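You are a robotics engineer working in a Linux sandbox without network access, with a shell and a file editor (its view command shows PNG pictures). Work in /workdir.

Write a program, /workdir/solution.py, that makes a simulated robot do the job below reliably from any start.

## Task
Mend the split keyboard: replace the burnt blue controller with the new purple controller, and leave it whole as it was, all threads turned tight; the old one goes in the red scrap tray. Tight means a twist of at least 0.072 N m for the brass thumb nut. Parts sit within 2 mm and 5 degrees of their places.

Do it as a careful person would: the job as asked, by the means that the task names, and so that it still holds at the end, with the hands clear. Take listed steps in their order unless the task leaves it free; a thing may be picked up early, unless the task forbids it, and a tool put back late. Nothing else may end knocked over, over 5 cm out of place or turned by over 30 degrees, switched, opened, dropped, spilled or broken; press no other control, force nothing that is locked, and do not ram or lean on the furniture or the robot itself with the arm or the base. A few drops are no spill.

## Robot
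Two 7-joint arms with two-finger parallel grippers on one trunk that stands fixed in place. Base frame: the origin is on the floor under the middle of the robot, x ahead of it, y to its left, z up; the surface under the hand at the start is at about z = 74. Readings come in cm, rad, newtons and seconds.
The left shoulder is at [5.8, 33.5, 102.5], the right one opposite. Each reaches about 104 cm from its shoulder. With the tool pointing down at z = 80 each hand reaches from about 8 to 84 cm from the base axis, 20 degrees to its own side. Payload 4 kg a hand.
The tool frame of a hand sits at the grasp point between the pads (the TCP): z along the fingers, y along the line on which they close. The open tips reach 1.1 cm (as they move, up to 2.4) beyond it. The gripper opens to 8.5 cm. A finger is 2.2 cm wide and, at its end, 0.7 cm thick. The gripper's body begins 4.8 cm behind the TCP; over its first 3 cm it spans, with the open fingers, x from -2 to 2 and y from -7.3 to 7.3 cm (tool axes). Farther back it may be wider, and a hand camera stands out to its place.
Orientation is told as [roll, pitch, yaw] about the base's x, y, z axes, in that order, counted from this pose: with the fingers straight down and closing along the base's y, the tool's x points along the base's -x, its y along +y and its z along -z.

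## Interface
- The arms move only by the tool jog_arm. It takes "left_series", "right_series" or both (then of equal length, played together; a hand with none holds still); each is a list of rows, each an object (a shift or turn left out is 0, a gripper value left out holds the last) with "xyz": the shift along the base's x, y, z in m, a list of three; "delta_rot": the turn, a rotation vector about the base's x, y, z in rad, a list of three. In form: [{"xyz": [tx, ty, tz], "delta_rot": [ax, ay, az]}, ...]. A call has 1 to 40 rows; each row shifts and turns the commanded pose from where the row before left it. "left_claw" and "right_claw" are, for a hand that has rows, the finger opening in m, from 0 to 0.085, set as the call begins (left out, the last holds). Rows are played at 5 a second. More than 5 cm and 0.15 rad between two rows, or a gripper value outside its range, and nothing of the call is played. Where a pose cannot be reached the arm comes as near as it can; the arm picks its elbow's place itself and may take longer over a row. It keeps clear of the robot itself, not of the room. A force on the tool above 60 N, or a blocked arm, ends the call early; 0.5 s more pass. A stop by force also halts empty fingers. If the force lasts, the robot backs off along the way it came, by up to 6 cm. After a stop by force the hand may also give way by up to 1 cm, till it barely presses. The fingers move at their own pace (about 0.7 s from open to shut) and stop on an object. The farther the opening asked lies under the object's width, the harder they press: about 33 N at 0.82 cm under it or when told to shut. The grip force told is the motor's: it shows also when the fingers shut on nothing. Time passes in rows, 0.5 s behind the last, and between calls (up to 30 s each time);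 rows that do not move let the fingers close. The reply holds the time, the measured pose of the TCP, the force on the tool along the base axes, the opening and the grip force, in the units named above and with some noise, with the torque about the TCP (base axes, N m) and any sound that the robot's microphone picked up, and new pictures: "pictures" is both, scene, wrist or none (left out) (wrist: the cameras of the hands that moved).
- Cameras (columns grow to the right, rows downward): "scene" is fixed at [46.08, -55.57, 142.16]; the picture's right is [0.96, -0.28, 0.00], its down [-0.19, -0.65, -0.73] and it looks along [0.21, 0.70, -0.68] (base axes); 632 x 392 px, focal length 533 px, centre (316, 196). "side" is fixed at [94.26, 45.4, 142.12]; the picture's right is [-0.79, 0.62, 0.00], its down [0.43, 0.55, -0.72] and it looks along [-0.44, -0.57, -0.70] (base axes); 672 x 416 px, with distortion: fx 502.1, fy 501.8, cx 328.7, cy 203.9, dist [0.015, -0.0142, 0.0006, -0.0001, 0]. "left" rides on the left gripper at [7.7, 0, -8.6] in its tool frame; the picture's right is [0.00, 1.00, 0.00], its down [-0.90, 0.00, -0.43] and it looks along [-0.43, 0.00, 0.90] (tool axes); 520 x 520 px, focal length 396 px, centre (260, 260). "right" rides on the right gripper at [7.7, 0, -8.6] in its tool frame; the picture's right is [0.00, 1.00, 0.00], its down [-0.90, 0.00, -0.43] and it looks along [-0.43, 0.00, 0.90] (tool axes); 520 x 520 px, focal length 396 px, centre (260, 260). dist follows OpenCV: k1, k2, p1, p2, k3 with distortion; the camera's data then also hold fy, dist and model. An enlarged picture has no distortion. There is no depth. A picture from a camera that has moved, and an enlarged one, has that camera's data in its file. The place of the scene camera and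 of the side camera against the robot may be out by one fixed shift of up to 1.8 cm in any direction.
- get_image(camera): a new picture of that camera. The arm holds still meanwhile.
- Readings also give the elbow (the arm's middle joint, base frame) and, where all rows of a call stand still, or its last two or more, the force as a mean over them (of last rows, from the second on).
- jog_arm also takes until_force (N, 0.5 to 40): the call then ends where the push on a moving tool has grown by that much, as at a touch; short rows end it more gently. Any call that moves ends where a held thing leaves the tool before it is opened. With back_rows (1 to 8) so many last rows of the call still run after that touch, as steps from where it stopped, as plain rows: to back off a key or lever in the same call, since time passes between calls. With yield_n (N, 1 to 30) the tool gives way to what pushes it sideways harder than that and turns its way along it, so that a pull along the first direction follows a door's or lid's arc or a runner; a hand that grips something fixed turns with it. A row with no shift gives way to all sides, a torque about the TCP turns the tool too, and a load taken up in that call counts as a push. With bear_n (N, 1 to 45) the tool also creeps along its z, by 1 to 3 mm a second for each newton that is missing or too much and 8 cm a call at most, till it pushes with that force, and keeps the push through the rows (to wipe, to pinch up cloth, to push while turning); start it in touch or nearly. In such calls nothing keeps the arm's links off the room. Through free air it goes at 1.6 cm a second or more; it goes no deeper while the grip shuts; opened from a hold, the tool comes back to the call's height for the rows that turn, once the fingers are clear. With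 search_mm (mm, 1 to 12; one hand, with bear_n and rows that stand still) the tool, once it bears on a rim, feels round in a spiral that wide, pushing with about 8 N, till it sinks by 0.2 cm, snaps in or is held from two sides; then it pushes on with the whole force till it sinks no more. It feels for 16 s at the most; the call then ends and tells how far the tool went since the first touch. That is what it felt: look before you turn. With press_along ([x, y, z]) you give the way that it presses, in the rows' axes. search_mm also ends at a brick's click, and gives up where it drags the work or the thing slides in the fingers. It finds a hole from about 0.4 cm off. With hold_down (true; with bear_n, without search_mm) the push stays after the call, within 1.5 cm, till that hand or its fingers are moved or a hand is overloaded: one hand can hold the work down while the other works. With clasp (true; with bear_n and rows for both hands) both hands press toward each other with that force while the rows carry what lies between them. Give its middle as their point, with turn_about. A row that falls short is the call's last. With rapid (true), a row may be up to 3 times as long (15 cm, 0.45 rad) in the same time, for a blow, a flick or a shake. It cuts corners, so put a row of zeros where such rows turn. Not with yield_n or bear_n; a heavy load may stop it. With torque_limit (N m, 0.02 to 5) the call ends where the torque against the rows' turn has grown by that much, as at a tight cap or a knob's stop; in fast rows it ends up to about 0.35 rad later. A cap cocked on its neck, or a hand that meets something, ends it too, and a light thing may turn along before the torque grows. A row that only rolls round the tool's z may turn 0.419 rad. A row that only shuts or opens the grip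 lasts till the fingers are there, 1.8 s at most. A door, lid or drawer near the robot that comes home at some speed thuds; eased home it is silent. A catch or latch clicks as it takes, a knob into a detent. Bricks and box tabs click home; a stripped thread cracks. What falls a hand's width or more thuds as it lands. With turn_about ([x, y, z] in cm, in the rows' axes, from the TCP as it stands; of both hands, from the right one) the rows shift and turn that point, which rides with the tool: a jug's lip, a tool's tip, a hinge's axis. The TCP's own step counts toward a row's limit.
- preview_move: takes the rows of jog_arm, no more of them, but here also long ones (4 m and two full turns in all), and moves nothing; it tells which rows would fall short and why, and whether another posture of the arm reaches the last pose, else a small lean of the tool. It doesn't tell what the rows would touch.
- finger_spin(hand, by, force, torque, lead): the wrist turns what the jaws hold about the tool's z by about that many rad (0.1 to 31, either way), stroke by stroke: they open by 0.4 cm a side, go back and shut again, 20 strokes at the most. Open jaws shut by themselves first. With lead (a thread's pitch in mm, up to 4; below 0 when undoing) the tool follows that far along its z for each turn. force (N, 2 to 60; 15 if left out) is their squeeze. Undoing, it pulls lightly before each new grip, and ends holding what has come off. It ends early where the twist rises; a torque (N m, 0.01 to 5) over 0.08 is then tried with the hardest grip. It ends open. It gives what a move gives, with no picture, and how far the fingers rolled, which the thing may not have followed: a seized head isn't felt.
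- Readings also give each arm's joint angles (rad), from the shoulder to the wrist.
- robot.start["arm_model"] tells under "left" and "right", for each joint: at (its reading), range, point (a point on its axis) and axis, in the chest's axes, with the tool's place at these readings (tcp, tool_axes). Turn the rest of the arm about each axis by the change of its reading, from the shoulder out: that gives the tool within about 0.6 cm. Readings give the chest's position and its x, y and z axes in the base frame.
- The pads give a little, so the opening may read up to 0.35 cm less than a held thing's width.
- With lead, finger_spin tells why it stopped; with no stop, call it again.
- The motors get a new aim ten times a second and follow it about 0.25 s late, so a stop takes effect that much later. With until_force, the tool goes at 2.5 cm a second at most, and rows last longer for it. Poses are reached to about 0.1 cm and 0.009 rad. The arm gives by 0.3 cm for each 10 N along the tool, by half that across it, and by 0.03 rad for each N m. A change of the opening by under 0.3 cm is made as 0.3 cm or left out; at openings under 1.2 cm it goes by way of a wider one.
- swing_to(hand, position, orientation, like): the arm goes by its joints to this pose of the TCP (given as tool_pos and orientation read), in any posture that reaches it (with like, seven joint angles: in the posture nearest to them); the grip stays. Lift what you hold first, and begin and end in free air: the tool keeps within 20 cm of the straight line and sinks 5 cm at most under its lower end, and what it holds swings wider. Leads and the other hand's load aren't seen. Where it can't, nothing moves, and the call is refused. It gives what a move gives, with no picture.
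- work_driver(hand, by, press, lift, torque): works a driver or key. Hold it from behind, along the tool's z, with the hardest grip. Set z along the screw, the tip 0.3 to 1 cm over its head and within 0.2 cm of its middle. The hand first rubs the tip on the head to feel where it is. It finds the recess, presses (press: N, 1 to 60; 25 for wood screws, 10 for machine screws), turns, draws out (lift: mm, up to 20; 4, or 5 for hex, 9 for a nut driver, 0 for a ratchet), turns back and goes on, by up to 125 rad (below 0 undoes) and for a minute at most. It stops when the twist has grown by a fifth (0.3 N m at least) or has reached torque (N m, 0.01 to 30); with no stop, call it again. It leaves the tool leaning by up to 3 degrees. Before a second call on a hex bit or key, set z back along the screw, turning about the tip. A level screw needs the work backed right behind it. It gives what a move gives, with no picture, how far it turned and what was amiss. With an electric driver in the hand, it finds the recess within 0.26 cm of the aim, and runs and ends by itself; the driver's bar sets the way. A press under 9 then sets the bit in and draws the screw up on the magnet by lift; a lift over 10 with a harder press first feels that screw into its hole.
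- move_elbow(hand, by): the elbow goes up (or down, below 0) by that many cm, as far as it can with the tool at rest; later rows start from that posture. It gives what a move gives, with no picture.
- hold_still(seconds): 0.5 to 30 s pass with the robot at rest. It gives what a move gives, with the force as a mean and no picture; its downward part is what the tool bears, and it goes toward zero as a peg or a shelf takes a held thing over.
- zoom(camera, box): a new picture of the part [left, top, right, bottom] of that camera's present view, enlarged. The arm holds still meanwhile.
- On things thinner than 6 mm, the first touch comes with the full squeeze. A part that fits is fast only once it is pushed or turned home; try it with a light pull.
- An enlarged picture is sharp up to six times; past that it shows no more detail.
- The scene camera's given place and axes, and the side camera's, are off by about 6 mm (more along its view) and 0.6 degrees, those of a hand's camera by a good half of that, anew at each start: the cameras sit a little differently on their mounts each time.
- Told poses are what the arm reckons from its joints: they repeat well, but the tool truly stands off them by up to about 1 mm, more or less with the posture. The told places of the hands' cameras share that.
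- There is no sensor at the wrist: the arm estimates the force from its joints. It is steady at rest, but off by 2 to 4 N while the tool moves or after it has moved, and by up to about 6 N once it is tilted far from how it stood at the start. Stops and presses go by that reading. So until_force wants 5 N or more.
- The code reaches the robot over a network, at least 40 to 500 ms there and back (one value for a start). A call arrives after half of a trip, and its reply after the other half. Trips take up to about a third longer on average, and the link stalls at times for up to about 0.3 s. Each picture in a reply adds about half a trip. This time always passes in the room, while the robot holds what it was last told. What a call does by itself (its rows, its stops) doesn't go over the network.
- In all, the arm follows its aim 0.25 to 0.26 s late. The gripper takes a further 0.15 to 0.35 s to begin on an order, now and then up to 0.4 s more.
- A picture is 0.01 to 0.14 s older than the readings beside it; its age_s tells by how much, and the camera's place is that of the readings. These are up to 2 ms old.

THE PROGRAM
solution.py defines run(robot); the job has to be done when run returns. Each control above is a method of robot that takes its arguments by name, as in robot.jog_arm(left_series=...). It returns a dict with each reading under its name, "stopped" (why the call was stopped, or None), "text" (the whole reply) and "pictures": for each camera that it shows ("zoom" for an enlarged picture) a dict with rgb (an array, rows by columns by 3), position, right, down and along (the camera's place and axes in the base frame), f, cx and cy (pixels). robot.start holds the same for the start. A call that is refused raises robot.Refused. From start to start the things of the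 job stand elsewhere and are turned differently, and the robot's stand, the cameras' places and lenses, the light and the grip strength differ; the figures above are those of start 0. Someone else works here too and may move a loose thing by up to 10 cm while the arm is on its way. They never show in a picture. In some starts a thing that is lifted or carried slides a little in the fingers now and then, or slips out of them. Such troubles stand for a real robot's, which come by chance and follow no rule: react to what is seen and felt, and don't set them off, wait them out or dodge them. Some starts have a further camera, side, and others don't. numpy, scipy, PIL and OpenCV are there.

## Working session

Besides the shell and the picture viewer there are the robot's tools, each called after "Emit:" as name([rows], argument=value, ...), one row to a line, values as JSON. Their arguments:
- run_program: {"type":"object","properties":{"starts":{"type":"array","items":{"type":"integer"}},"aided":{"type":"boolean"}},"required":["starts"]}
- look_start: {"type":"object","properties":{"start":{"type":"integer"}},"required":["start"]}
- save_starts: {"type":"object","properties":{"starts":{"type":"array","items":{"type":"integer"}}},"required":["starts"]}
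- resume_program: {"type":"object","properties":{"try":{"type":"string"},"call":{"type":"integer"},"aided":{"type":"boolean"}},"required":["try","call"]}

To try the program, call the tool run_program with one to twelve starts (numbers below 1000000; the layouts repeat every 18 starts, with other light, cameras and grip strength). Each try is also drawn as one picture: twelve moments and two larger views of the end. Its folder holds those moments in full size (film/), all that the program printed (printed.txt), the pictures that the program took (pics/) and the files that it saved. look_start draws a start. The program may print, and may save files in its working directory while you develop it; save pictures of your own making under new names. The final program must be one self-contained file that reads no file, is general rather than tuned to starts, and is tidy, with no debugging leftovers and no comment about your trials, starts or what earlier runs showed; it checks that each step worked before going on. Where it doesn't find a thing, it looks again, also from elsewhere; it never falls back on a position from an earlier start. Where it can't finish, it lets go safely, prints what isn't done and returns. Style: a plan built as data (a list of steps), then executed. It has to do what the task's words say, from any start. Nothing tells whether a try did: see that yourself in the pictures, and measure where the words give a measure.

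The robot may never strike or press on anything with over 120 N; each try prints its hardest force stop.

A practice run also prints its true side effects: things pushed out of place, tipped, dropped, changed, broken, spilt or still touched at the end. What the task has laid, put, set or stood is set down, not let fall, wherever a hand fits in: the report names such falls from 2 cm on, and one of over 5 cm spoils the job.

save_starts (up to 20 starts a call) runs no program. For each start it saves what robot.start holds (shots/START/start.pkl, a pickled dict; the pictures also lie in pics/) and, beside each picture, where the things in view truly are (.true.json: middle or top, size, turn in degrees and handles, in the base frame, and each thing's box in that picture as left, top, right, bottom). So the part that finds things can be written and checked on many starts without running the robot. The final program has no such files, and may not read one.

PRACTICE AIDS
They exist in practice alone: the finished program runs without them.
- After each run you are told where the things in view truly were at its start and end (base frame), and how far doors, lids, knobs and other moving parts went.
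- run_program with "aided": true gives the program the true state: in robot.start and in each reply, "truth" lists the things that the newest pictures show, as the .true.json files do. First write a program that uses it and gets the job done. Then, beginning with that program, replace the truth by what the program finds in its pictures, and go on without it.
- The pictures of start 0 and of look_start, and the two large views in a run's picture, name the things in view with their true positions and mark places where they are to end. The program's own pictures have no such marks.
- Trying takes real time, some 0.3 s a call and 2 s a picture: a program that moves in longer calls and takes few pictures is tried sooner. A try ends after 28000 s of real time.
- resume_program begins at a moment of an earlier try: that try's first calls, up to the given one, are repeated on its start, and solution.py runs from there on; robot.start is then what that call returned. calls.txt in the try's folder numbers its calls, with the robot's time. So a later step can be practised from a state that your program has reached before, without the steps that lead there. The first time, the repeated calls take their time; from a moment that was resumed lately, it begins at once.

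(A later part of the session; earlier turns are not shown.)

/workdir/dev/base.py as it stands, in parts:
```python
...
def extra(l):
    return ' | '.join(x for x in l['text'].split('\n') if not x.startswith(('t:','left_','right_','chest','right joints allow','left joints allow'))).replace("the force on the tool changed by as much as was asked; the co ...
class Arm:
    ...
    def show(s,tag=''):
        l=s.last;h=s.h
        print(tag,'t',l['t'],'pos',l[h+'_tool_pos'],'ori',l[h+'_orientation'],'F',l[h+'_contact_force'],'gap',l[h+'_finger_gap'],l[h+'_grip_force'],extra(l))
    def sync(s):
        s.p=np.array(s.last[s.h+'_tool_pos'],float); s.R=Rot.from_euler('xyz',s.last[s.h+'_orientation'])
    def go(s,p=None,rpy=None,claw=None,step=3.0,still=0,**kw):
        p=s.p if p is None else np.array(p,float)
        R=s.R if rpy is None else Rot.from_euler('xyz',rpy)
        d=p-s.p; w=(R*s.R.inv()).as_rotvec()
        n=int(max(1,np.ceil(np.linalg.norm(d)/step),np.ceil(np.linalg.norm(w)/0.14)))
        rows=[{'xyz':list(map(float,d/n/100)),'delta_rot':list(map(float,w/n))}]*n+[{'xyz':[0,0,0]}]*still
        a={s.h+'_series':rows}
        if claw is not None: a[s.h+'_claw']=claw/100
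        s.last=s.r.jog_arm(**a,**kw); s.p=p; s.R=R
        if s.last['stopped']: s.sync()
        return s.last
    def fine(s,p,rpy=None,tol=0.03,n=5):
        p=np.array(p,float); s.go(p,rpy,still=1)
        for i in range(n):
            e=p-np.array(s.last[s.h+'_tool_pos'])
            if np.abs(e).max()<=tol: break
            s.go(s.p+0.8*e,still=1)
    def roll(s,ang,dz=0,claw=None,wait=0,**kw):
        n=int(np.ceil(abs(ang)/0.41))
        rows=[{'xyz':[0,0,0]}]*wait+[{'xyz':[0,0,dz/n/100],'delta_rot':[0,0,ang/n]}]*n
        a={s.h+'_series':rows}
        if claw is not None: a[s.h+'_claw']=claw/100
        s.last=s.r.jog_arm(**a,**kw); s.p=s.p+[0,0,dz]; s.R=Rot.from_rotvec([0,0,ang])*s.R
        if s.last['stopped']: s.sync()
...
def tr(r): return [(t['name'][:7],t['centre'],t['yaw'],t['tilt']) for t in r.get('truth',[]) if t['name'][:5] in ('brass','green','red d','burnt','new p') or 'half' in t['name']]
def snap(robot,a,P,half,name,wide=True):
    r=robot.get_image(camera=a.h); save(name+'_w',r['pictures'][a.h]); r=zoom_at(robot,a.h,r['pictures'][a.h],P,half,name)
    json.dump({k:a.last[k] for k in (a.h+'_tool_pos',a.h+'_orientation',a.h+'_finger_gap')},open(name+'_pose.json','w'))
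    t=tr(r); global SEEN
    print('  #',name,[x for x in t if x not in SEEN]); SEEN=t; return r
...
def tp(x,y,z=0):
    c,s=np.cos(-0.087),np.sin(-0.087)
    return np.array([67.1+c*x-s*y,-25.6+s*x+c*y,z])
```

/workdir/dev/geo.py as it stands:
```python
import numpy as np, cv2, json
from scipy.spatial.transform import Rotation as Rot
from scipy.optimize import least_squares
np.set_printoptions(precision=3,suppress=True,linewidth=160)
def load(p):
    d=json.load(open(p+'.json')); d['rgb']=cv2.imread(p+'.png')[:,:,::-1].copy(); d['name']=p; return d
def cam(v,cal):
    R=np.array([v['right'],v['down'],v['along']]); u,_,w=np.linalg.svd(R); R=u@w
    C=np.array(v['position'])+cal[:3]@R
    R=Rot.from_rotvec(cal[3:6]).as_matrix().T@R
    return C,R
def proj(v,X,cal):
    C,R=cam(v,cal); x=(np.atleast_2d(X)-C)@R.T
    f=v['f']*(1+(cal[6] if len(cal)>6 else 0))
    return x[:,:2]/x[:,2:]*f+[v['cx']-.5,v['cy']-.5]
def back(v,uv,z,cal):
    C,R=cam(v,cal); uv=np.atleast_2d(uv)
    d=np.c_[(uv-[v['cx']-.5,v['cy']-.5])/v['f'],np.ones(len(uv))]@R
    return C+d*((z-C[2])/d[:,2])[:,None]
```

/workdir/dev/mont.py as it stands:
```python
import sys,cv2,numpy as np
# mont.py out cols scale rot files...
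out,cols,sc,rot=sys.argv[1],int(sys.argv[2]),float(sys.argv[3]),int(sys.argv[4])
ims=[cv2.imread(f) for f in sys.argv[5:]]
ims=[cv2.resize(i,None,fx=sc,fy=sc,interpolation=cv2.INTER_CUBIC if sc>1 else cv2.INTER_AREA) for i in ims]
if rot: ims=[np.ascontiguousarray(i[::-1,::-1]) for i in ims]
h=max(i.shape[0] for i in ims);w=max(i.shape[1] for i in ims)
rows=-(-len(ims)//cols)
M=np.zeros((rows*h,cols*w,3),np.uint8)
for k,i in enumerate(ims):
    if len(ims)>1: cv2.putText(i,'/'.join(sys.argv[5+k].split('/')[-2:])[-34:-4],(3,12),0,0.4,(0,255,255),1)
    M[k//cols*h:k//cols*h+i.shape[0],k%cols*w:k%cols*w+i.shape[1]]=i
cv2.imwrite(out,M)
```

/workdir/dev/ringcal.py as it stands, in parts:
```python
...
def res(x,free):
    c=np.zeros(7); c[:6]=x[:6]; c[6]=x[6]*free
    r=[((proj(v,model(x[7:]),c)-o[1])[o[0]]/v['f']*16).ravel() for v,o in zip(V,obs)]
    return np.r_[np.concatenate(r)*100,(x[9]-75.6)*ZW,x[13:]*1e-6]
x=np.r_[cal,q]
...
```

```bash
cd /workdir/dev; sed -i "s/^ZW=10/ZW=0.01/; s/x\[13:\]\*1e-6\]/x[13:]*1e-6,(x[11]-.254)*1e5,(x[12]-1.524)*1e4]/" ringcal.py; python3 ringcal.py | tail -7; cat ../runs/009_start0/b[1-4]_pose.json
```

```text
0 cal [-0.156 -0.067 -0.017] [-0.163  0.453  0.284] -0.41633643579621366 q [65.909 -5.259 75.632  0.006  0.254  1.524 -2.222  0.983] rms(0.1mm) 0.694564780367926
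1 cal [-0.172 -0.073 -0.241] [-0.176  0.507  0.31 ] 0.01690678676847719 q [65.909 -5.262 75.628  0.005  0.254  1.524 -2.225  0.995] rms(0.1mm) 0.6640708598434902
0/b0 [ 0.02  -0.108] [0.015 0.043] mm
0/b1 [-0.061  0.054] [0.033 0.052] mm
0/b2 [ 0.07  -0.082] [0.037 0.008] mm
0/b3 [-0.011  0.053] [0.045 0.041] mm
0/b4 [-0.006  0.059] [0.012 0.034] mm
{"right_tool_pos": [68.5, -7.35, 79.5], "right_orientation": [0.012, 0.192, 0.0], "right_finger_gap": 8.52}{"right_tool_pos": [64.55, -7.31, 80.44], "right_orientation": [0.009, -0.15, -1.569], "right_finger_gap": 8.52}{"right_tool_pos": [64.52, -5.29, 78.49], "right_orientation": [0.01, -0.553, -1.566], "right_finger_gap": 8.52}{"right_tool_pos": [66.0, -5.29, 83.95], "right_orientation": [-0.007, -0.004, -3.103], "right_finger_gap": 8.52}
```

```bash
cd /workdir; python3 - <<'E'
s=open('dev/base.py').read()
s=s.replace("if s.last['stopped']: s.sync()","if s.last['stopped'] or 'out of reach' in s.last['text']: s.sync()")
s=s.replace("R=s.R if rpy is None else Rot.from_euler('xyz',rpy)","R=s.R if rpy is None else rpy if isinstance(rpy,Rot) else Rot.from_euler('xyz',rpy)")
open('dev/base.py','w').write(s)
E
cat dev/base.py > solution.py; cat >> solution.py <<'E'
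def get(r,name): return [t for t in r['truth'] if t['name'].startswith(name)][0]
def run(robot):
    kb=np.array([64.,0,0])
    a=Arm(robot,'right') if 'right_tool_pos' in robot.start else None
    P=tp(-4.5,-2)
    a.go(P+[0,0,84],[0,0,0]); a.go(P+[0,0,77.7])
    a.go(P+[0,0,76],step=0.1,until_force=5); a.show('down'); snap(robot,a,P+[0.9,0,75],2.5,'dd0')
    a.go(claw=2.6,still=4); snap(robot,a,P+[0.9,0,75],2.5,'dd1'); a.go(P+[0.9,0,83],claw=2.6); snap(robot,a,P+[0.9,0,75],2.5,'dd2')
    a.go(P+[0.9,0,83],[0,0,-1.57],claw=8.5); snap(robot,a,P+[0.9,0,75],2.5,'dd3')
    a.go(P+[0.9,3,80.5],[0,-0.75,-1.57]); snap(robot,a,P+[0.9,0,75],2.5,'dd4')
    a.go(P+[0.9,0,84],[0,0,-1.57])
    c=kb+[1.93,-5.25,0]
    a.go(c+[0,0,84],[0,0,0],claw=2.9); snap(robot,a,c+[0,0,76],2.8,'c0')
    a.fine(c+[0,0,78.15]); a.show('at old')
    a.go(claw=0.9,still=4); a.show('grip'); snap(robot,a,c+[0,0,76],2.4,'c1')
    a.go(a.p+[0,0,1],step=0.1); a.show('pull')
    a.go(a.p+[0,0,5]); snap(robot,a,a.p+[0,0,-2.2],2.2,'c3')
    S=np.array([60.5,18.2,0]); R=Rot.from_euler('xyz',[0,-0.2,0.75])
    a.go(S+[0,0,84],R); a.show(); a.go(S+[0,0,78.3]); a.go(S+[0,0,76],step=0.1,until_force=5); a.show('down')
    a.go(claw=2.9,still=4); a.go(S+[0,0,85]); snap(robot,a,S+[0,0,75],7,'sc')
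    N=np.array([64.1,-19.3,0])
    a.go(c+[0,0,85],[0,0,0]); snap(robot,a,c+[-0.5,0,75.5],2.8,'b0'); snap(robot,a,c+[-0.5,0,77],5,'b0a')
    a.go(N+[0,0,84],[0,0,-0.087],claw=2.9); a.fine(N+[0,0,77.25]); a.show('at new')
    a.go(claw=0.9,still=4); a.go(N+[0,0,84]); a.go(c+[0,0,84],[0,0,0]); snap(robot,a,a.p+[0,0,-2.2],2.2,'c4')
    a.fine(c+[0,0,78.7]); snap(robot,a,c+[0,0,76.3],2.4,'c5'); a.show()
    a.go(a.p+[0,0,-1],step=0.05,until_force=6); a.show('touch'); snap(robot,a,c+[0,0,76.3],2.4,'c6')
    a.go(still=10,bear_n=20); a.sync(); a.show('press'); snap(robot,a,c+[0,0,76.3],2.4,'c7')
    a.go(still=10,bear_n=30,search_mm=2); a.sync(); a.show('search'); snap(robot,a,c+[0,0,76.3],2.4,'c8')
    a.go(claw=2.9,still=4); a.go(c+[0,0,84]); r=snap(robot,a,c+[0,0,76],2.4,'c9')
    D=np.array(get(r,'red disp')['centre']); D[2]=0; yaw=np.radians(get(r,'red disp')['yaw']+90)
    D=D-0.9*np.array([np.cos(yaw),np.sin(yaw),0])
    a.go(D+[0,0,84],[0,0,yaw],claw=2.6); a.fine(D+[0,0,77.1]); a.go(claw=0.5,still=4); a.show('grip disp')
    d=kb+[0.5,-5.25,0]
    a.go(D+[0,0,84]); a.go(d+[0,0,84],[0,0,0]); snap(robot,a,a.p+[1,0,-2.2],2.4,'e0')
    a.fine(d+[0,0,79.7]); snap(robot,a,d+[1,0,77.3],2.4,'e1'); a.show()
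E
sed -i "s/    a=Arm(robot,'right') if 'right_tool_pos' in robot.start else None/    robot.start.update(robot.hold_still(seconds=0.5)); a=Arm(robot,'right')/" solution.py
```

```text
(no output)
```

Emit:
resume_program(try="008_start0", call=102, aided=true)

```text
start 0: the program ran to its end; ended at 398 s after 92 calls; force stops 0; side effects: sk display is still touched; picture: runs/010_start0/film.png
truly, at the start (base frame, cm): green acrylic guard middle [65.2, -5.2, 77.6], turned -90.0 degrees; new purple controller middle [64.1, -19.3, 75.0], turned -95.0 degrees; red display module middle [65.4, -5.2, 76.8], turned -90.0 degrees; brass thumb nut middle [68.4, -6.5, 78.3], turned -90.0 degrees; brass thumb nut middle [62.0, -3.9, 78.3], turned -90.0 degrees; burnt blue controller middle [66.0, -5.2, 75.9], turned -90.0 degrees; scrap top [60.5, 18.2, 74.4], turned -58.0 degrees; beige spares tray middle [67.1, -25.6, 74.6], turned -95.0 degrees; red scrap tray middle [60.5, 18.2, 75.1], turned -58.0 degrees; split keyboard half middle [64.0, 0.0, 76.3], turned -90.0 degrees
truly, at the end (base frame, cm): green acrylic guard middle [69.0, -31.9, 75.3], turned -95.0 degrees; new purple controller middle [66.0, -5.3, 75.9], turned -90.0 degrees; red display module middle [65.3, -5.2, 77.5], turned -90.0 degrees; brass thumb nut middle [71.7, -24.5, 74.9], turned -74.0 degrees; brass thumb nut middle [72.1, -20.0, 74.9], turned -75.0 degrees; burnt blue controller middle [61.0, 18.5, 75.0], turned -48.0 degrees; scrap top [60.5, 18.2, 74.4], turned -58.0 degrees; split keyboard half middle [64.0, 0.0, 76.3], turned -90.0 degrees; beige spares tray middle [67.1, -25.6, 74.6], turned -95.0 degrees; red scrap tray middle [60.5, 18.2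, 75.1], turned -58.0 degrees; split keyboard leaflet middle [94.4, -4.1, 87.3], turned -92.0 degrees; yellow duster middle [64.3, 50.6, 76.7], its own corners [[66.1, 46.4, 74.5], [75.8, 50.3, 74.5], [68.3, 44.2, 74.5], [53.0, 51.2, 74.1]], 25% lying open; blue cloth basket middle [68.0, 51.0, 75.7], turned -90.0 degrees
down t 308.2 pos [62.38, -27.17, 77.14] ori [0.002, 0.0, 0.002] F [0.6, -1.4, 0.9] gap 1.4 28.0 stopped in row 11 (right hand): FORCE
  # dd0 [('green a', [69.0, -31.9, 75.3], -95.0, 0), ('new pur', [64.1, -19.3, 75.0], -95.0, 0), ('red dis', [63.3, -27.2, 74.9], -90.0, 0), ('brass t', [71.7, -24.5, 74.9], -74.0, 0), ('brass t', [72.1, -20.0, 74.9], -75.0, 0), ('burnt b', [66.0, -5.2, 75.9], -90.0, 0), ('split k', [64.0, 0.0, 76.3], -90.0, 0)]
  # dd1 []
  # dd2 []
  # dd3 []
  # dd4 []
  # c0 []
at old t 327.2 pos [65.91, -5.24, 78.14] ori [-0.005, -0.001, -0.004] F [0.4, -0.3, -0.3] gap 2.88 0.0 
grip t 329.2 pos [65.92, -5.25, 78.16] ori [-0.005, -0.001, -0.004] F [0.4, -0.8, -0.2] gap 1.8 23.9 
  # c1 []
pull t 332.3 pos [65.87, -5.2, 79.12] ori [-0.005, -0.001, -0.004] F [-0.1, 0.4, -1.1] gap 1.8 24.3 heard: pop
  # c3 [('burnt b', [66.0, -5.2, 81.9], -90.0, 0)]
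 t 336.2 pos [60.66, 18.15, 83.97] ori [-0.005, -0.197, 0.745] F [0.0, -0.2, -0.4] gap 1.8 24.1 
down t 340.5 pos [60.62, 18.14, 77.43] ori [-0.003, -0.197, 0.743] F [-0.3, -0.2, 0.6] gap 1.8 24.0 stopped in row 14 (right hand): FORCE
  # sc [('burnt b', [61.0, 18.5, 75.0], -48.0, 0)]
  # b0 []
  # b0a []
at new t 355.9 pos [64.16, -19.39, 77.34] ori [0.002, -0.004, -0.082] F [-0.6, 1.1, -0.9] gap 2.92 0.1 
  # c4 [('new pur', [65.9, -5.3, 81.6], -89.0, 0)]
  # c5 [('new pur', [66.0, -5.3, 76.4], -89.0, 0)]
 t 367.8 pos [65.94, -5.34, 78.74] ori [0.0, 0.0, 0.006] F [-0.4, 0.6, -0.5] gap 1.8 28.7 
touch t 371.8 pos [66.0, -5.28, 78.38] ori [-0.002, 0.0, 0.006] F [-0.8, 0.1, 1.1] gap 1.8 28.7 stopped in row 15 (right hand): FORCE
  # c6 [('new pur', [66.0, -5.3, 76.0], -89.0, 0)]
press t 375.0 pos [66.02, -5.27, 78.34] ori [0.0, -0.004, 0.004] F [-7.5, -2.4, 19.5] gap 1.8 28.7 
  # c7 [('new pur', [66.0, -5.2, 76.0], -90.0, 0)]
search t 377.4 pos [65.99, -5.29, 78.23] ori [0.005, -0.014, 0.006] F [-0.6, 1.2, -0.3] gap 1.8 28.3 the right tool went since the first touch: [-0.05, -0.02, -0.09] | heard: snap | stopped in row 7 (right hand): it sank and bears again, or is held from two sides; the commanded pose is now the measured one
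  # c8 [('new pur', [66.0, -5.3, 75.9], -90.0, 0)]
  # c9 []
grip disp t 392.3 pos [62.38, -27.21, 77.15] ori [0.002, -0.002, 0.005] F [-1.6, -0.3, -0.8] gap 1.4 29.0 
  # e0 [('red dis', [65.4, -5.2, 81.7], -90.0, 0)]
  # e1 [('red dis', [65.3, -5.2, 77.5], -90.0, 0)]
 t 397.5 pos [64.5, -5.24, 79.68] ori [0.002, -0.002, 0.005] F [0.1, 0.7, -1.6] gap 1.4 28.5
```

```bash
cd /workdir/runs/010_start0; cut -c1-250 printed.txt | head -8;  python3 ../../dev/mont.py /tmp/m.png 4 0.8 1 dd[1-4].png sc.png c[5-9].png e[01].png
```

```text
down t 308.2 pos [62.38, -27.17, 77.14] ori [0.002, 0.0, 0.002] F [0.6, -1.4, 0.9] gap 1.4 28.0 stopped in row 11 (right hand): FORCE
  # dd0 [('green a', [69.0, -31.9, 75.3], -95.0, 0), ('new pur', [64.1, -19.3, 75.0], -95.0, 0), ('red dis', [63.3, -27.2, 74.9], -90.0, 0), ('brass t', [71.7, -24.5, 74.9], -74.0, 0), ('brass t', [72.1, -20.0, 74.9], -75.0, 0), ('burnt b', [66.0, -5
  # dd1 []
  # dd2 []
  # dd3 []
  # dd4 []
  # c0 []
at old t 327.2 pos [65.91, -5.24, 78.14] ori [-0.005, -0.001, -0.004] F [0.4, -0.3, -0.3] gap 2.88 0.0 
```

View /tmp/m.png

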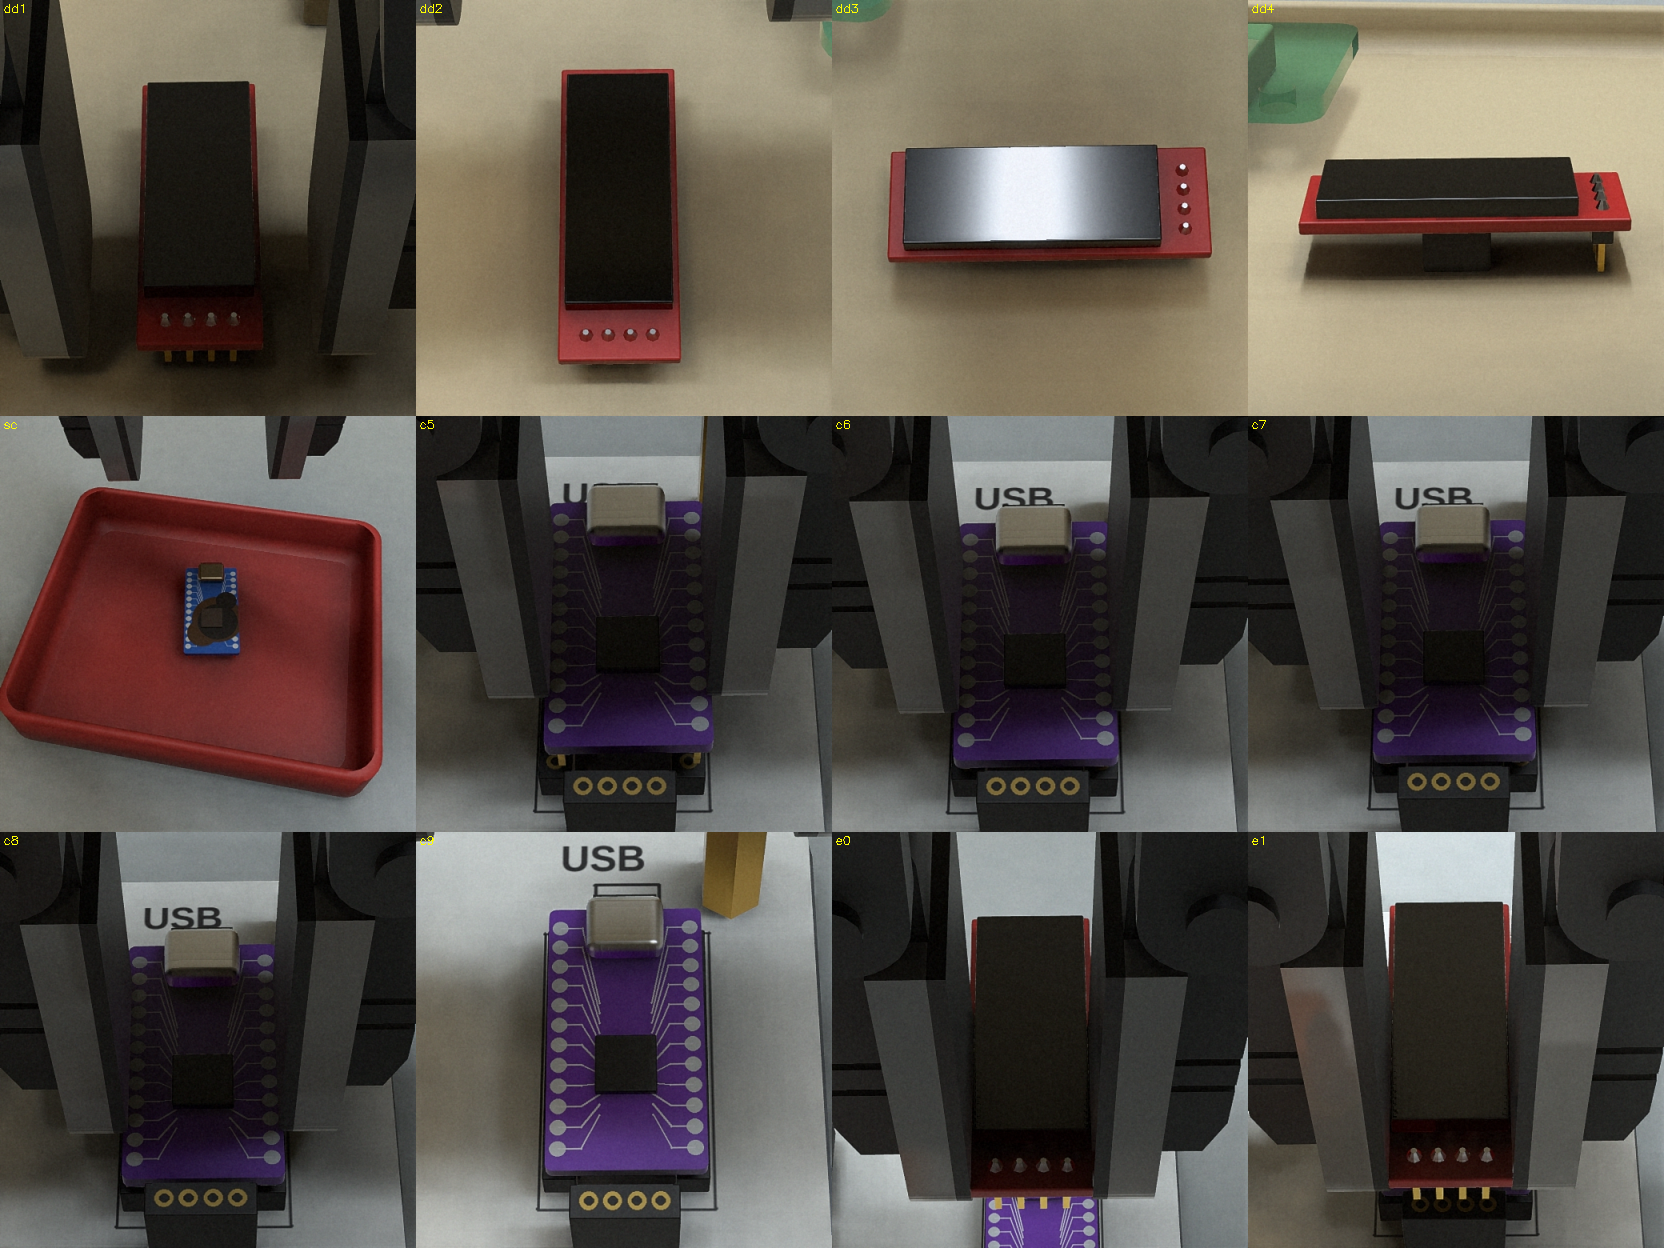

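```bash
cd /workdir; tail -3 runs/010_start0/calls.txt; cat dev/base.py > solution.py; cat >> solution.py <<'E'
def get(r,name): return [t for t in r['truth'] if t['name'].startswith(name)][0]
def run(robot):
    kb=np.array([64.,0,0])
    robot.start.update(robot.hold_still(seconds=0.5)); a=Arm(robot,'right')
    d=kb+[0.55,-5.25,0]
    a.fine(d+[0,0,79.5]);  snap(robot,a,d+[1,0,77.3],2.4,'e2')
    a.go(a.p+[0,0,-1],step=0.05,until_force=6); a.show('touch'); snap(robot,a,d+[1,0,77.3],2.4,'e3')
    for f in (10,15,20,25):
        a.go(still=8,bear_n=f); a.sync(); a.show(f'press{f}')
        if 'snap' in a.last['text']: break
    snap(robot,a,d+[1,0,77.3],2.4,'e4')
    a.go(claw=2.6,still=4); a.go(d+[0.9,0,84]); r=snap(robot,a,d+[1,0,77],2.4,'e5')
    G=np.array([69,-31.9,0])
    a.go(G+[0,0,84],[0,0,-0.087],claw=5.2); a.fine(G+[0,0,77.2]); a.go(claw=3.3,still=4); a.go(G+[0,0,84])
    g=kb+[1.2,-5.2,0]
    a.go(g+[0,0,84],[0,0,0]); snap(robot,a,a.p+[0,0,-1.9],5,'h0')
    a.fine(g+[0,0,81]); snap(robot,a,a.p+[0,0,-1.9],5,'h1')
    a.go(g+[0,0,79],step=0.1,until_force=5); a.show('guard down'); snap(robot,a,g+[0,0,77.6],5,'h2')
    a.go(claw=5.2,still=4); a.go(g+[0,0,85]); snap(robot,a,g+[0,0,77.6],5,'h3')
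    for k,(n,N) in enumerate([(kb+[-2,-3.9,0],np.array([72.1,-20,0])),(kb+[4.4,-6.5,0],np.array([71.7,-24.5,0]))]):
        a.go(N+[0,0,84],[0,0,0],claw=2.6); snap(robot,a,N+[0,0,75],2,f'm{k}a'); a.fine(N+[0,0,76.95]); a.go(claw=1.0,still=4); a.go(N+[0,0,84])
        a.go(n+[0,0,84]); snap(robot,a,a.p+[0,0,-2],2,f'm{k}b'); a.fine(n+[0,0,81.6]); snap(robot,a,a.p+[0,0,-2.2],2,f'm{k}c')
        a.go(n+[0,0,80.2],step=0.07,until_force=5); a.show('nut down'); snap(robot,a,a.p+[0,0,-2.2],2,f'm{k}d')
        z=a.p[2]
        for i in range(6):
            if i==0 and k==0:
                a.roll(-5.0,bear_n=5); a.sync()
            else:
                a.go(a.p+[0,0,-0.07],claw=1.15,still=3); a.roll(-5.0,torque_limit=0.5)
            a.show('fwd'); print('   T',a.last['right_ft_torque'])
            a.roll(5.0,claw=2.4,wait=3); a.fine(n+[0,0,z-0.056*(i+1)],n=1)
            if i in (0,1,5): snap(robot,a,a.p+[0,0,-2.2],2,f'm{k}e{i}')
        for i in range(3):
            a.last=robot.finger_spin(hand='right',by=20,lead=0.7,torque=0.1); a.show('spin')
            if a.last['stopped']: break
        a.sync(); snap(robot,a,a.p+[0,0,-2.2],2,f'm{k}f')
        a.go(a.p+[0,0,4])
        a.go(None,[0,0,-1.5]); a.go(None,[0,0,0])
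E
```

```text
192 397.5 s jog_arm
193 397.6 s get_image
194 397.9 s zoom
```

Emit:
resume_program(try="010_start0", call=194, aided=true)

```text
start 0: the program ran to its end; ended at 774 s after 171 calls; force stops 0; side effects: none; picture: runs/011_start0/film.png
truly, at the start (base frame, cm): green acrylic guard middle [65.2, -5.2, 77.6], turned -90.0 degrees; new purple controller middle [64.1, -19.3, 75.0], turned -95.0 degrees; red display module middle [65.4, -5.2, 76.8], turned -90.0 degrees; brass thumb nut middle [68.4, -6.5, 78.3], turned -90.0 degrees; brass thumb nut middle [62.0, -3.9, 78.3], turned -90.0 degrees; burnt blue controller middle [66.0, -5.2, 75.9], turned -90.0 degrees; scrap top [60.5, 18.2, 74.4], turned -58.0 degrees; beige spares tray middle [67.1, -25.6, 74.6], turned -95.0 degrees; red scrap tray middle [60.5, 18.2, 75.1], turned -58.0 degrees; split keyboard half middle [64.0, 0.0, 76.3], turned -90.0 degrees
truly, at the end (base frame, cm): green acrylic guard middle [65.3, -5.1, 77.6], turned -90.0 degrees; new purple controller middle [66.0, -5.2, 75.9], turned -90.0 degrees; red display module middle [65.4, -5.2, 76.8], turned -90.0 degrees; brass thumb nut middle [68.4, -6.5, 78.3], turned -92.0 degrees; brass thumb nut middle [62.0, -3.9, 78.3], turned -150.0 degrees; burnt blue controller middle [61.0, 18.5, 75.0], turned -48.0 degrees; scrap top [60.5, 18.2, 74.4], turned -58.0 degrees; split keyboard half middle [64.0, 0.0, 76.3], turned -90.0 degrees; beige spares tray middle [67.1, -25.6, 74.6], turned -95.0 degrees; split keyboard leaflet middle [94.4, -4.1, 87.3], turned -92.0 degrees; red scrap tray middle [60.5, 18.2, 75.1], turned -58.0 degrees; yellow duster middle [64.3, 50.6, 76.7], its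 own corners [[66.1, 46.4, 74.5], [75.8, 50.3, 74.5], [68.3, 44.2, 74.5], [53.0, 51.2, 74.1]], 25% lying open; blue cloth basket middle [68.0, 51.0, 75.7], turned -90.0 degrees
-90.0, 0), ('brass t', [62.0, -3.9, 78.7], 73.0, 0)]
fwd t 510.1 pos [61.99, -3.82, 80.42] ori [0.0, 0.0, 1.276] F [-2.1, -2.7, -1.5] gap 1.52 19.6 
   T [0.33, 0.41, -0.16]
fwd t 526.3 pos [61.97, -3.83, 80.34] ori [0.002, 0.005, 1.286] F [0.3, -0.7, -0.7] gap 1.6 19.2 
   T [0.29, 0.03, -0.02]
fwd t 541.9 pos [61.99, -3.81, 80.29] ori [0.002, -0.002, 1.286] F [-2.5, 0.3, -1.6] gap 1.52 19.0 
   T [0.26, -0.18, 0.16]
fwd t 557.0 pos [61.95, -3.84, 80.21] ori [0.002, 0.0, 1.285] F [-2.5, 0.5, -0.6] gap 1.6 18.1 
   T [0.16, 0.02, 0.06]
  # m0e5 [('green a', [65.1, -5.2, 77.6], -90.0, 0), ('brass t', [61.9, -3.9, 78.4], 13.0, 0)]
spin t 613.4 pos [61.95, -3.89, 80.19] ori [-0.005, -0.004, -1.84] F [-0.4, -1.3, 0.3] gap 2.44 0.0 fingers rolled: 8.552 | strokes: 6 | stopped: the twist at the wrist rose to the torque asked for
  # m0f [('green a', [65.2, -5.2, 77.6], -90.0, 0), ('brass t', [61.9, -3.9, 78.3], -150.0, 0)]
  # m1a []
  # m1b [('brass t', [68.4, -6.5, 82.0], -75.0, 1)]
  # m1c [('brass t', [68.4, -6.5, 79.5], -75.0, 1)]
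nut down t 639.4 pos [68.37, -6.55, 80.85] ori [0.002, -0.002, 0.002] F [0.5, 0.1, 0.1] gap 1.56 19.4 stopped in row 12 (right hand): FORCE
  # m1d [('red dis', [65.4, -5.2, 76.8], -90.0, 0), ('brass t', [68.4, -6.5, 78.8], -75.0, 0), ('brass t', [62.0, -3.9, 78.3], -150.0, 0)]
fwd t 646.5 pos [68.4, -6.51, 80.79] ori [0.0, -0.003, 1.281] F [-1.9, -0.8, -0.3] gap 1.56 19.7 
   T [0.15, 0.01, 0.08]
  # m1e0 [('green a', [65.3, -5.1, 77.6], -90.0, 0), ('brass t', [68.4, -6.5, 78.7], -1.0, 0)]
fwd t 662.1 pos [68.39, -6.49, 80.74] ori [0.0, -0.005, 1.284] F [-0.5, -0.3, -0.8] gap 1.6 18.9 
   T [0.26, 0.05, 0.12]
  # m1e1 [('brass t', [68.4, -6.5, 78.7], 73.0, 0)]
fwd t 677.8 pos [68.41, -6.49, 80.65] ori [0.0, 0.002, 1.281] F [-0.7, -0.4, -0.1] gap 1.56 18.9 
   T [0.05, -0.02, 0.03]
fwd t 693.3 pos [68.42, -6.48, 80.62] ori [0.0, 0.002, 1.284] F [1.0, -0.2, -1.2] gap 1.6 19.8 
   T [0.06, 0.15, 0.09]
fwd t 708.4 pos [68.39, -6.48, 80.52] ori [0.0, -0.002, 1.284] F [0.4, -2.4, -0.1] gap 1.56 19.4 
   T [0.2, 0.1, 0.12]
fwd t 724.0 pos [68.39, -6.52, 80.45] ori [0.0, -0.005, 1.285] F [0.3, -0.6, 0.0] gap 1.6 19.6 
   T [0.13, 0.22, 0.02]
  # m1e5 [('brass t', [68.4, -6.5, 78.4], 12.0, 0)]
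spin t 765.5 pos [68.4, -6.55, 80.34] ori [0.003, -0.002, 2.328] F [-0.7, -0.3, -1.0] gap 2.48 0.1 fingers rolled: 7.889 | strokes: 4 | stopped: the twist at the wrist rose to the torque asked for
  # m1f [('brass t', [68.4, -6.5, 78.3], -92.0, 0)]
```

```bash
cd /workdir/runs/011_start0; cut -c1-250 printed.txt | head -38
```

```text
  # e2 [('green a', [69.0, -31.9, 75.3], -95.0, 0), ('new pur', [66.0, -5.3, 75.9], -90.0, 0), ('red dis', [65.3, -5.2, 77.2], -90.0, 0), ('brass t', [71.7, -24.5, 74.9], -74.0, 0), ('brass t', [72.1, -20.0, 74.9], -75.0, 0), ('burnt b', [61.0, 18.5,
touch t 409.4 pos [64.53, -5.24, 79.12] ori [0.001, -0.002, 0.005] F [-0.5, 0.3, 0.2] gap 1.4 28.5 stopped in row 16 (right hand): FORCE
  # e3 [('red dis', [65.4, -5.2, 76.9], -90.0, 0)]
press10 t 412.3 pos [64.56, -5.23, 79.11] ori [0.001, 0.0, 0.005] F [-4.0, -1.7, 9.7] gap 1.4 28.5 
press15 t 414.7 pos [64.56, -5.23, 79.09] ori [0.001, 0.0, 0.005] F [-5.9, -2.9, 15.2] gap 1.4 29.4 
press20 t 417.1 pos [64.57, -5.27, 78.95] ori [0.002, -0.007, 0.005] F [-8.8, -4.5, 21.1] gap 1.4 28.4 heard: snap
  # e4 [('new pur', [66.0, -5.2, 75.9], -90.0, 0), ('red dis', [65.4, -5.2, 76.8], -90.0, 0)]
  # e5 []
  # h0 [('green a', [65.1, -5.1, 80.7], -90.0, 0), ('brass t', [71.7, -24.6, 74.9], -75.0, 0), ('brass t', [72.2, -20.1, 74.9], -75.0, 0)]
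  # h1 [('green a', [65.2, -5.2, 79.1], -90.0, 0)]
guard down t 445.0 pos [65.22, -5.21, 79.45] ori [0.0, 0.007, -0.006] F [-0.7, 0.6, -0.3] gap 3.8 19.1 stopped in row 17 (right hand): FORCE
  # h2 [('green a', [65.2, -5.2, 77.7], -90.0, 0)]
  # h3 [('green a', [65.2, -5.2, 77.6], -90.0, 0)]
  # m0a []
  # m0b [('brass t', [62.1, -3.9, 82.0], -75.0, 2)]
  # m0c [('brass t', [62.1, -3.9, 79.7], -75.0, 2)]
nut down t 469.7 pos [61.95, -3.96, 80.72] ori [-0.004, 0.004, 0.002] F [-0.7, 0.6, -0.6] gap 1.56 19.2 stopped in row 14 (right hand): FORCE
  # m0d [('brass t', [62.0, -3.9, 78.8], -75.0, 0)]
fwd t 478.2 pos [61.98, -3.98, 80.63] ori [0.0, 0.005, 1.286] F [-2.7, -2.1, 4.8] gap 1.56 19.2 
   T [0.03, 0.39, 0.12]
  # m0e0 [('brass t', [62.0, -3.9, 78.7], 0.0, 0)]
fwd t 494.3 pos [61.97, -3.89, 80.45] ori [0.003, 0.005, 1.281] F [-3.7, -3.9, -0.8] gap 1.6 18.9 
   T [0.15, 0.15, 0.09]
  # m0e1 [('green a', [65.2, -5.1, 77.6], -90.0, 0), ('red dis', [65.3, -5.2, 76.8], -90.0, 0), ('brass t', [62.0, -3.9, 78.7], 73.0, 0)]
fwd t 510.1 pos [61.99, -3.82, 80.42] ori [0.0, 0.0, 1.276] F [-2.1, -2.7, -1.5] gap 1.52 19.6 
   T [0.33, 0.41, -0.16]
fwd t 526.3 pos [61.97, -3.83, 80.34] ori [0.002, 0.005, 1.286] F [0.3, -0.7, -0.7] gap 1.6 19.2 
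   T [0.29, 0.03, -0.02]
fwd t 541.9 pos [61.99, -3.81, 80.29] ori [0.002, -0.002, 1.286] F [-2.5, 0.3, -1.6] gap 1.52 19.0 
   T [0.26, -0.18, 0.16]
fwd t 557.0 pos [61.95, -3.84, 80.21] ori [0.002, 0.0, 1.285] F [-2.5, 0.5, -0.6] gap 1.6 18.1 
   T [0.16, 0.02, 0.06]
  # m0e5 [('green a', [65.1, -5.2, 77.6], -90.0, 0), ('brass t', [61.9, -3.9, 78.4], 13.0, 0)]
spin t 613.4 pos [61.95, -3.89, 80.19] ori [-0.005, -0.004, -1.84] F [-0.4, -1.3, 0.3] gap 2.44 0.0 fingers rolled: 8.552 | strokes: 6 | stopped: the twist at the wrist rose to the torque asked for
  # m0f [('green a', [65.2, -5.2, 77.6], -90.0, 0), ('brass t', [61.9, -3.9, 78.3], -150.0, 0)]
  # m1a []
  # m1b [('brass t', [68.4, -6.5, 82.0], -75.0, 1)]
  # m1c [('brass t', [68.4, -6.5, 79.5], -75.0, 1)]
```

```bash
cd /workdir; cat dev/base.py > solution.py; cat >> solution.py <<'E'
def nuts(r): return [(t['centre'],t['yaw']) for t in r['truth'] if t['name'].startswith('brass') and t['centre'][0]<65]
def run(robot):
    kb=np.array([64.,0,0])
    a=Arm(robot,'right'); b=Arm(robot,'left')
    b.go([40,40,105])
    n=kb+[-2.03,-3.92,0]
    a.go(n+[0,0,84],[0,0,-1.0],claw=2.6); a.fine(n+[0,0,80.35])
    def spin(**k):
        a.last=robot.finger_spin(hand='right',**k); a.sync(); r=robot.get_image(camera='scene')
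        print(k,round(a.last['t']),a.last['right_orientation'][2],extra(a.last),nuts(robot.get_image(camera='right')))
    spin(by=1,lead=0.7,torque=0.072)
    spin(by=-1.0,lead=-0.7)
    for t in (0.03,0.05,0.072,0.09,0.1,0.12,0.15,0.2,0.25,0.3,0.4,0.6):
        spin(by=2,lead=0.7,torque=t)
        if 'crack' in a.last['text']: break
    a.go(a.p+[0,0,5]); a.go([55,-3,84],[0,0,0],claw=0); a.go([56.5,-3,76.8]); a.go([59.5,-3,76.8],step=0.1,until_force=20); a.show('push')
    print(tr(robot.get_image(camera='right')))
    a.go([55,-3,84])
E
```

```text
(no output)
```

Emit:
run_program(starts=[0], aided=true)

```text
start 0: the program ran to its end; ended at 205 s after 56 calls; force stops 0; side effects: none; picture: runs/012_start0/film.png
truly, at the start (base frame, cm): green acrylic guard middle [65.2, -5.2, 77.6], turned -90.0 degrees; new purple controller middle [64.1, -19.3, 75.0], turned -95.0 degrees; red display module middle [65.4, -5.2, 76.8], turned -90.0 degrees; brass thumb nut middle [68.4, -6.5, 78.3], turned -90.0 degrees; brass thumb nut middle [62.0, -3.9, 78.3], turned -90.0 degrees; burnt blue controller middle [66.0, -5.2, 75.9], turned -90.0 degrees; scrap top [60.5, 18.2, 74.4], turned -58.0 degrees; beige spares tray middle [67.1, -25.6, 74.6], turned -95.0 degrees; red scrap tray middle [60.5, 18.2, 75.1], turned -58.0 degrees; split keyboard half middle [64.0, 0.0, 76.3], turned -90.0 degrees
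truly, at the end (base frame, cm): green acrylic guard middle [67.2, -4.9, 77.6], turned -86.0 degrees; new purple controller middle [64.1, -19.3, 75.0], turned -95.0 degrees; red display module middle [67.4, -4.9, 76.8], turned -86.0 degrees; brass thumb nut middle [70.5, -6.0, 78.3], turned -86.0 degrees; brass thumb nut middle [63.9, -3.8, 78.3], turned -122.0 degrees; burnt blue controller middle [68.0, -4.9, 75.9], turned -86.0 degrees; scrap top [60.5, 18.2, 74.4], turned -58.0 degrees; split keyboard half middle [65.7, 0.2, 76.3], turned -86.0 degrees; red scrap tray middle [60.5, 18.2, 75.1], turned -58.0 degrees; beige spares tray middle [67.1, -25.6, 74.6], turned -95.0 degrees; split keyboard leaflet middle [94.4, -4.1, 87.3], turned -92.0 degrees; yellow duster middle [64.3, 50.6, 76.7], its own corners [[66.1, 46.4, 74.5], [75.8, 50.3, 74.5], [68.3, 44.2, 74.5], [53.0, 51.2, 74.1]], 25% lying open; blue cloth basket middle [68.0, 51.0, 75.7], turned -90.0 degrees
: 0.035 | strokes: 2 | stopped: the twist at the wrist rose to the torque asked for [([62.0, -3.9, 78.3], -100.0)]
{'by': -1.0, 'lead': -0.7} 30 -0.075 fingers rolled: -0.995 | strokes: 1 [([62.0, -3.9, 78.4], -46.0)]
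{'by': 2, 'lead': 0.7, 'torque': 0.03} 43 -0.585 fingers rolled: 0.209 | strokes: 2 | stopped: the twist at the wrist rose to the torque asked for [([62.0, -3.9, 78.3], -77.0)]
{'by': 2, 'lead': 0.7, 'torque': 0.05} 55 -0.738 fingers rolled: 0.035 | strokes: 2 | stopped: the twist at the wrist rose to the torque asked for [([62.0, -3.9, 78.3], -86.0)]
{'by': 2, 'lead': 0.7, 'torque': 0.072} 67 -0.88 fingers rolled: 0.035 | strokes: 2 | stopped: the twist at the wrist rose to the torque asked for [([62.0, -3.9, 78.3], -96.0)]
{'by': 2, 'lead': 0.7, 'torque': 0.09} 79 -0.951 fingers rolled: 0.035 | strokes: 2 | stopped: the twist at the wrist rose to the torque asked for [([62.0, -3.9, 78.3], -100.0)]
{'by': 2, 'lead': 0.7, 'torque': 0.1} 90 -0.969 fingers rolled: 0.035 | strokes: 2 | stopped: the twist at the wrist rose to the torque asked for [([62.0, -3.9, 78.3], -101.0)]
{'by': 2, 'lead': 0.7, 'torque': 0.12} 102 -0.988 fingers rolled: 0.035 | strokes: 2 | stopped: the twist at the wrist rose to the torque asked for [([62.0, -3.9, 78.3], -102.0)]
{'by': 2, 'lead': 0.7, 'torque': 0.15} 114 -1.134 fingers rolled: 0.035 | strokes: 2 | stopped: the twist at the wrist rose to the torque asked for [([62.0, -3.9, 78.3], -110.0)]
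{'by': 2, 'lead': 0.7, 'torque': 0.2} 127 -1.331 fingers rolled: 0.035 | strokes: 2 | stopped: the twist at the wrist rose to the torque asked for [([62.0, -3.9, 78.3], -118.0)]
{'by': 2, 'lead': 0.7, 'torque': 0.25} 137 2.953 fingers rolled: 2.007 | strokes: 2 [([62.0, -3.9, 78.3], -122.0)]
{'by': 2, 'lead': 0.7, 'torque': 0.3} 147 0.953 fingers rolled: 2.007 | strokes: 2 [([62.0, -3.9, 78.3], -123.0)]
{'by': 2, 'lead': 0.7, 'torque': 0.4} 170 1.078 fingers rolled: 2.007 | strokes: 3 [([62.0, -3.9, 78.3], -125.0)]
{'by': 2, 'lead': 0.7, 'torque': 0.6} 192 1.199 fingers rolled: 2.007 | strokes: 3 [([61.9, -3.9, 78.3], -126.0)]
push t 203.5 pos [59.21, -3.04, 76.72] ori [-0.005, 0.014, 0.003] F [-9.3, -2.0, 1.9] gap 0.0 26.1 
[('green a', [67.2, -4.9, 77.6], -86.0, 0), ('new pur', [64.1, -19.3, 75.0], -95.0, 0), ('red dis', [67.4, -4.9, 76.8], -86.0, 0), ('brass t', [70.5, -6.0, 78.3], -86.0, 0), ('brass t', [63.9, -3.8, 78.3], -122.0, 0), ('burnt b', [68.0, -4.9, 75.9], -86.0, 0), ('split k', [65.7, 0.2, 76.3], -86.0, 0)]
```

```bash
cd /workdir/runs/012_start0; cut -c1-250 printed.txt | head -5
```

```text
{'by': 1, 'lead': 0.7, 'torque': 0.072} 23 -1.079 fingers rolled: 0.035 | strokes: 2 | stopped: the twist at the wrist rose to the torque asked for [([62.0, -3.9, 78.3], -100.0)]
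{'by': -1.0, 'lead': -0.7} 30 -0.075 fingers rolled: -0.995 | strokes: 1 [([62.0, -3.9, 78.4], -46.0)]
{'by': 2, 'lead': 0.7, 'torque': 0.03} 43 -0.585 fingers rolled: 0.209 | strokes: 2 | stopped: the twist at the wrist rose to the torque asked for [([62.0, -3.9, 78.3], -77.0)]
{'by': 2, 'lead': 0.7, 'torque': 0.05} 55 -0.738 fingers rolled: 0.035 | strokes: 2 | stopped: the twist at the wrist rose to the torque asked for [([62.0, -3.9, 78.3], -86.0)]
{'by': 2, 'lead': 0.7, 'torque': 0.072} 67 -0.88 fingers rolled: 0.035 | strokes: 2 | stopped: the twist at the wrist rose to the torque asked for [([62.0, -3.9, 78.3], -96.0)]
```

```bash
cd /workdir; python3 - <<'E'
import pickle,cv2,numpy as np
rows=[]
for s in (1,2,4,7,9,12,14,15):
    st=pickle.load(open(f'shots/{s}/start.pkl','rb'))
    ims=[cv2.resize(st['pictures'][k]['rgb'][:,:,::-1],(int(260*st['pictures'][k]['rgb'].shape[1]/st['pictures'][k]['rgb'].shape[0]) if k in('left','right') else 420,260),interpolation=cv2.INTER_AREA) for k in ('side','left','right')]
    rows.append(np.hstack(ims))
cv2.imwrite('/tmp/m.png',np.hstack([np.vstack(rows[:4]),np.vstack(rows[4:])]))
E
```

```text
(no output)
```

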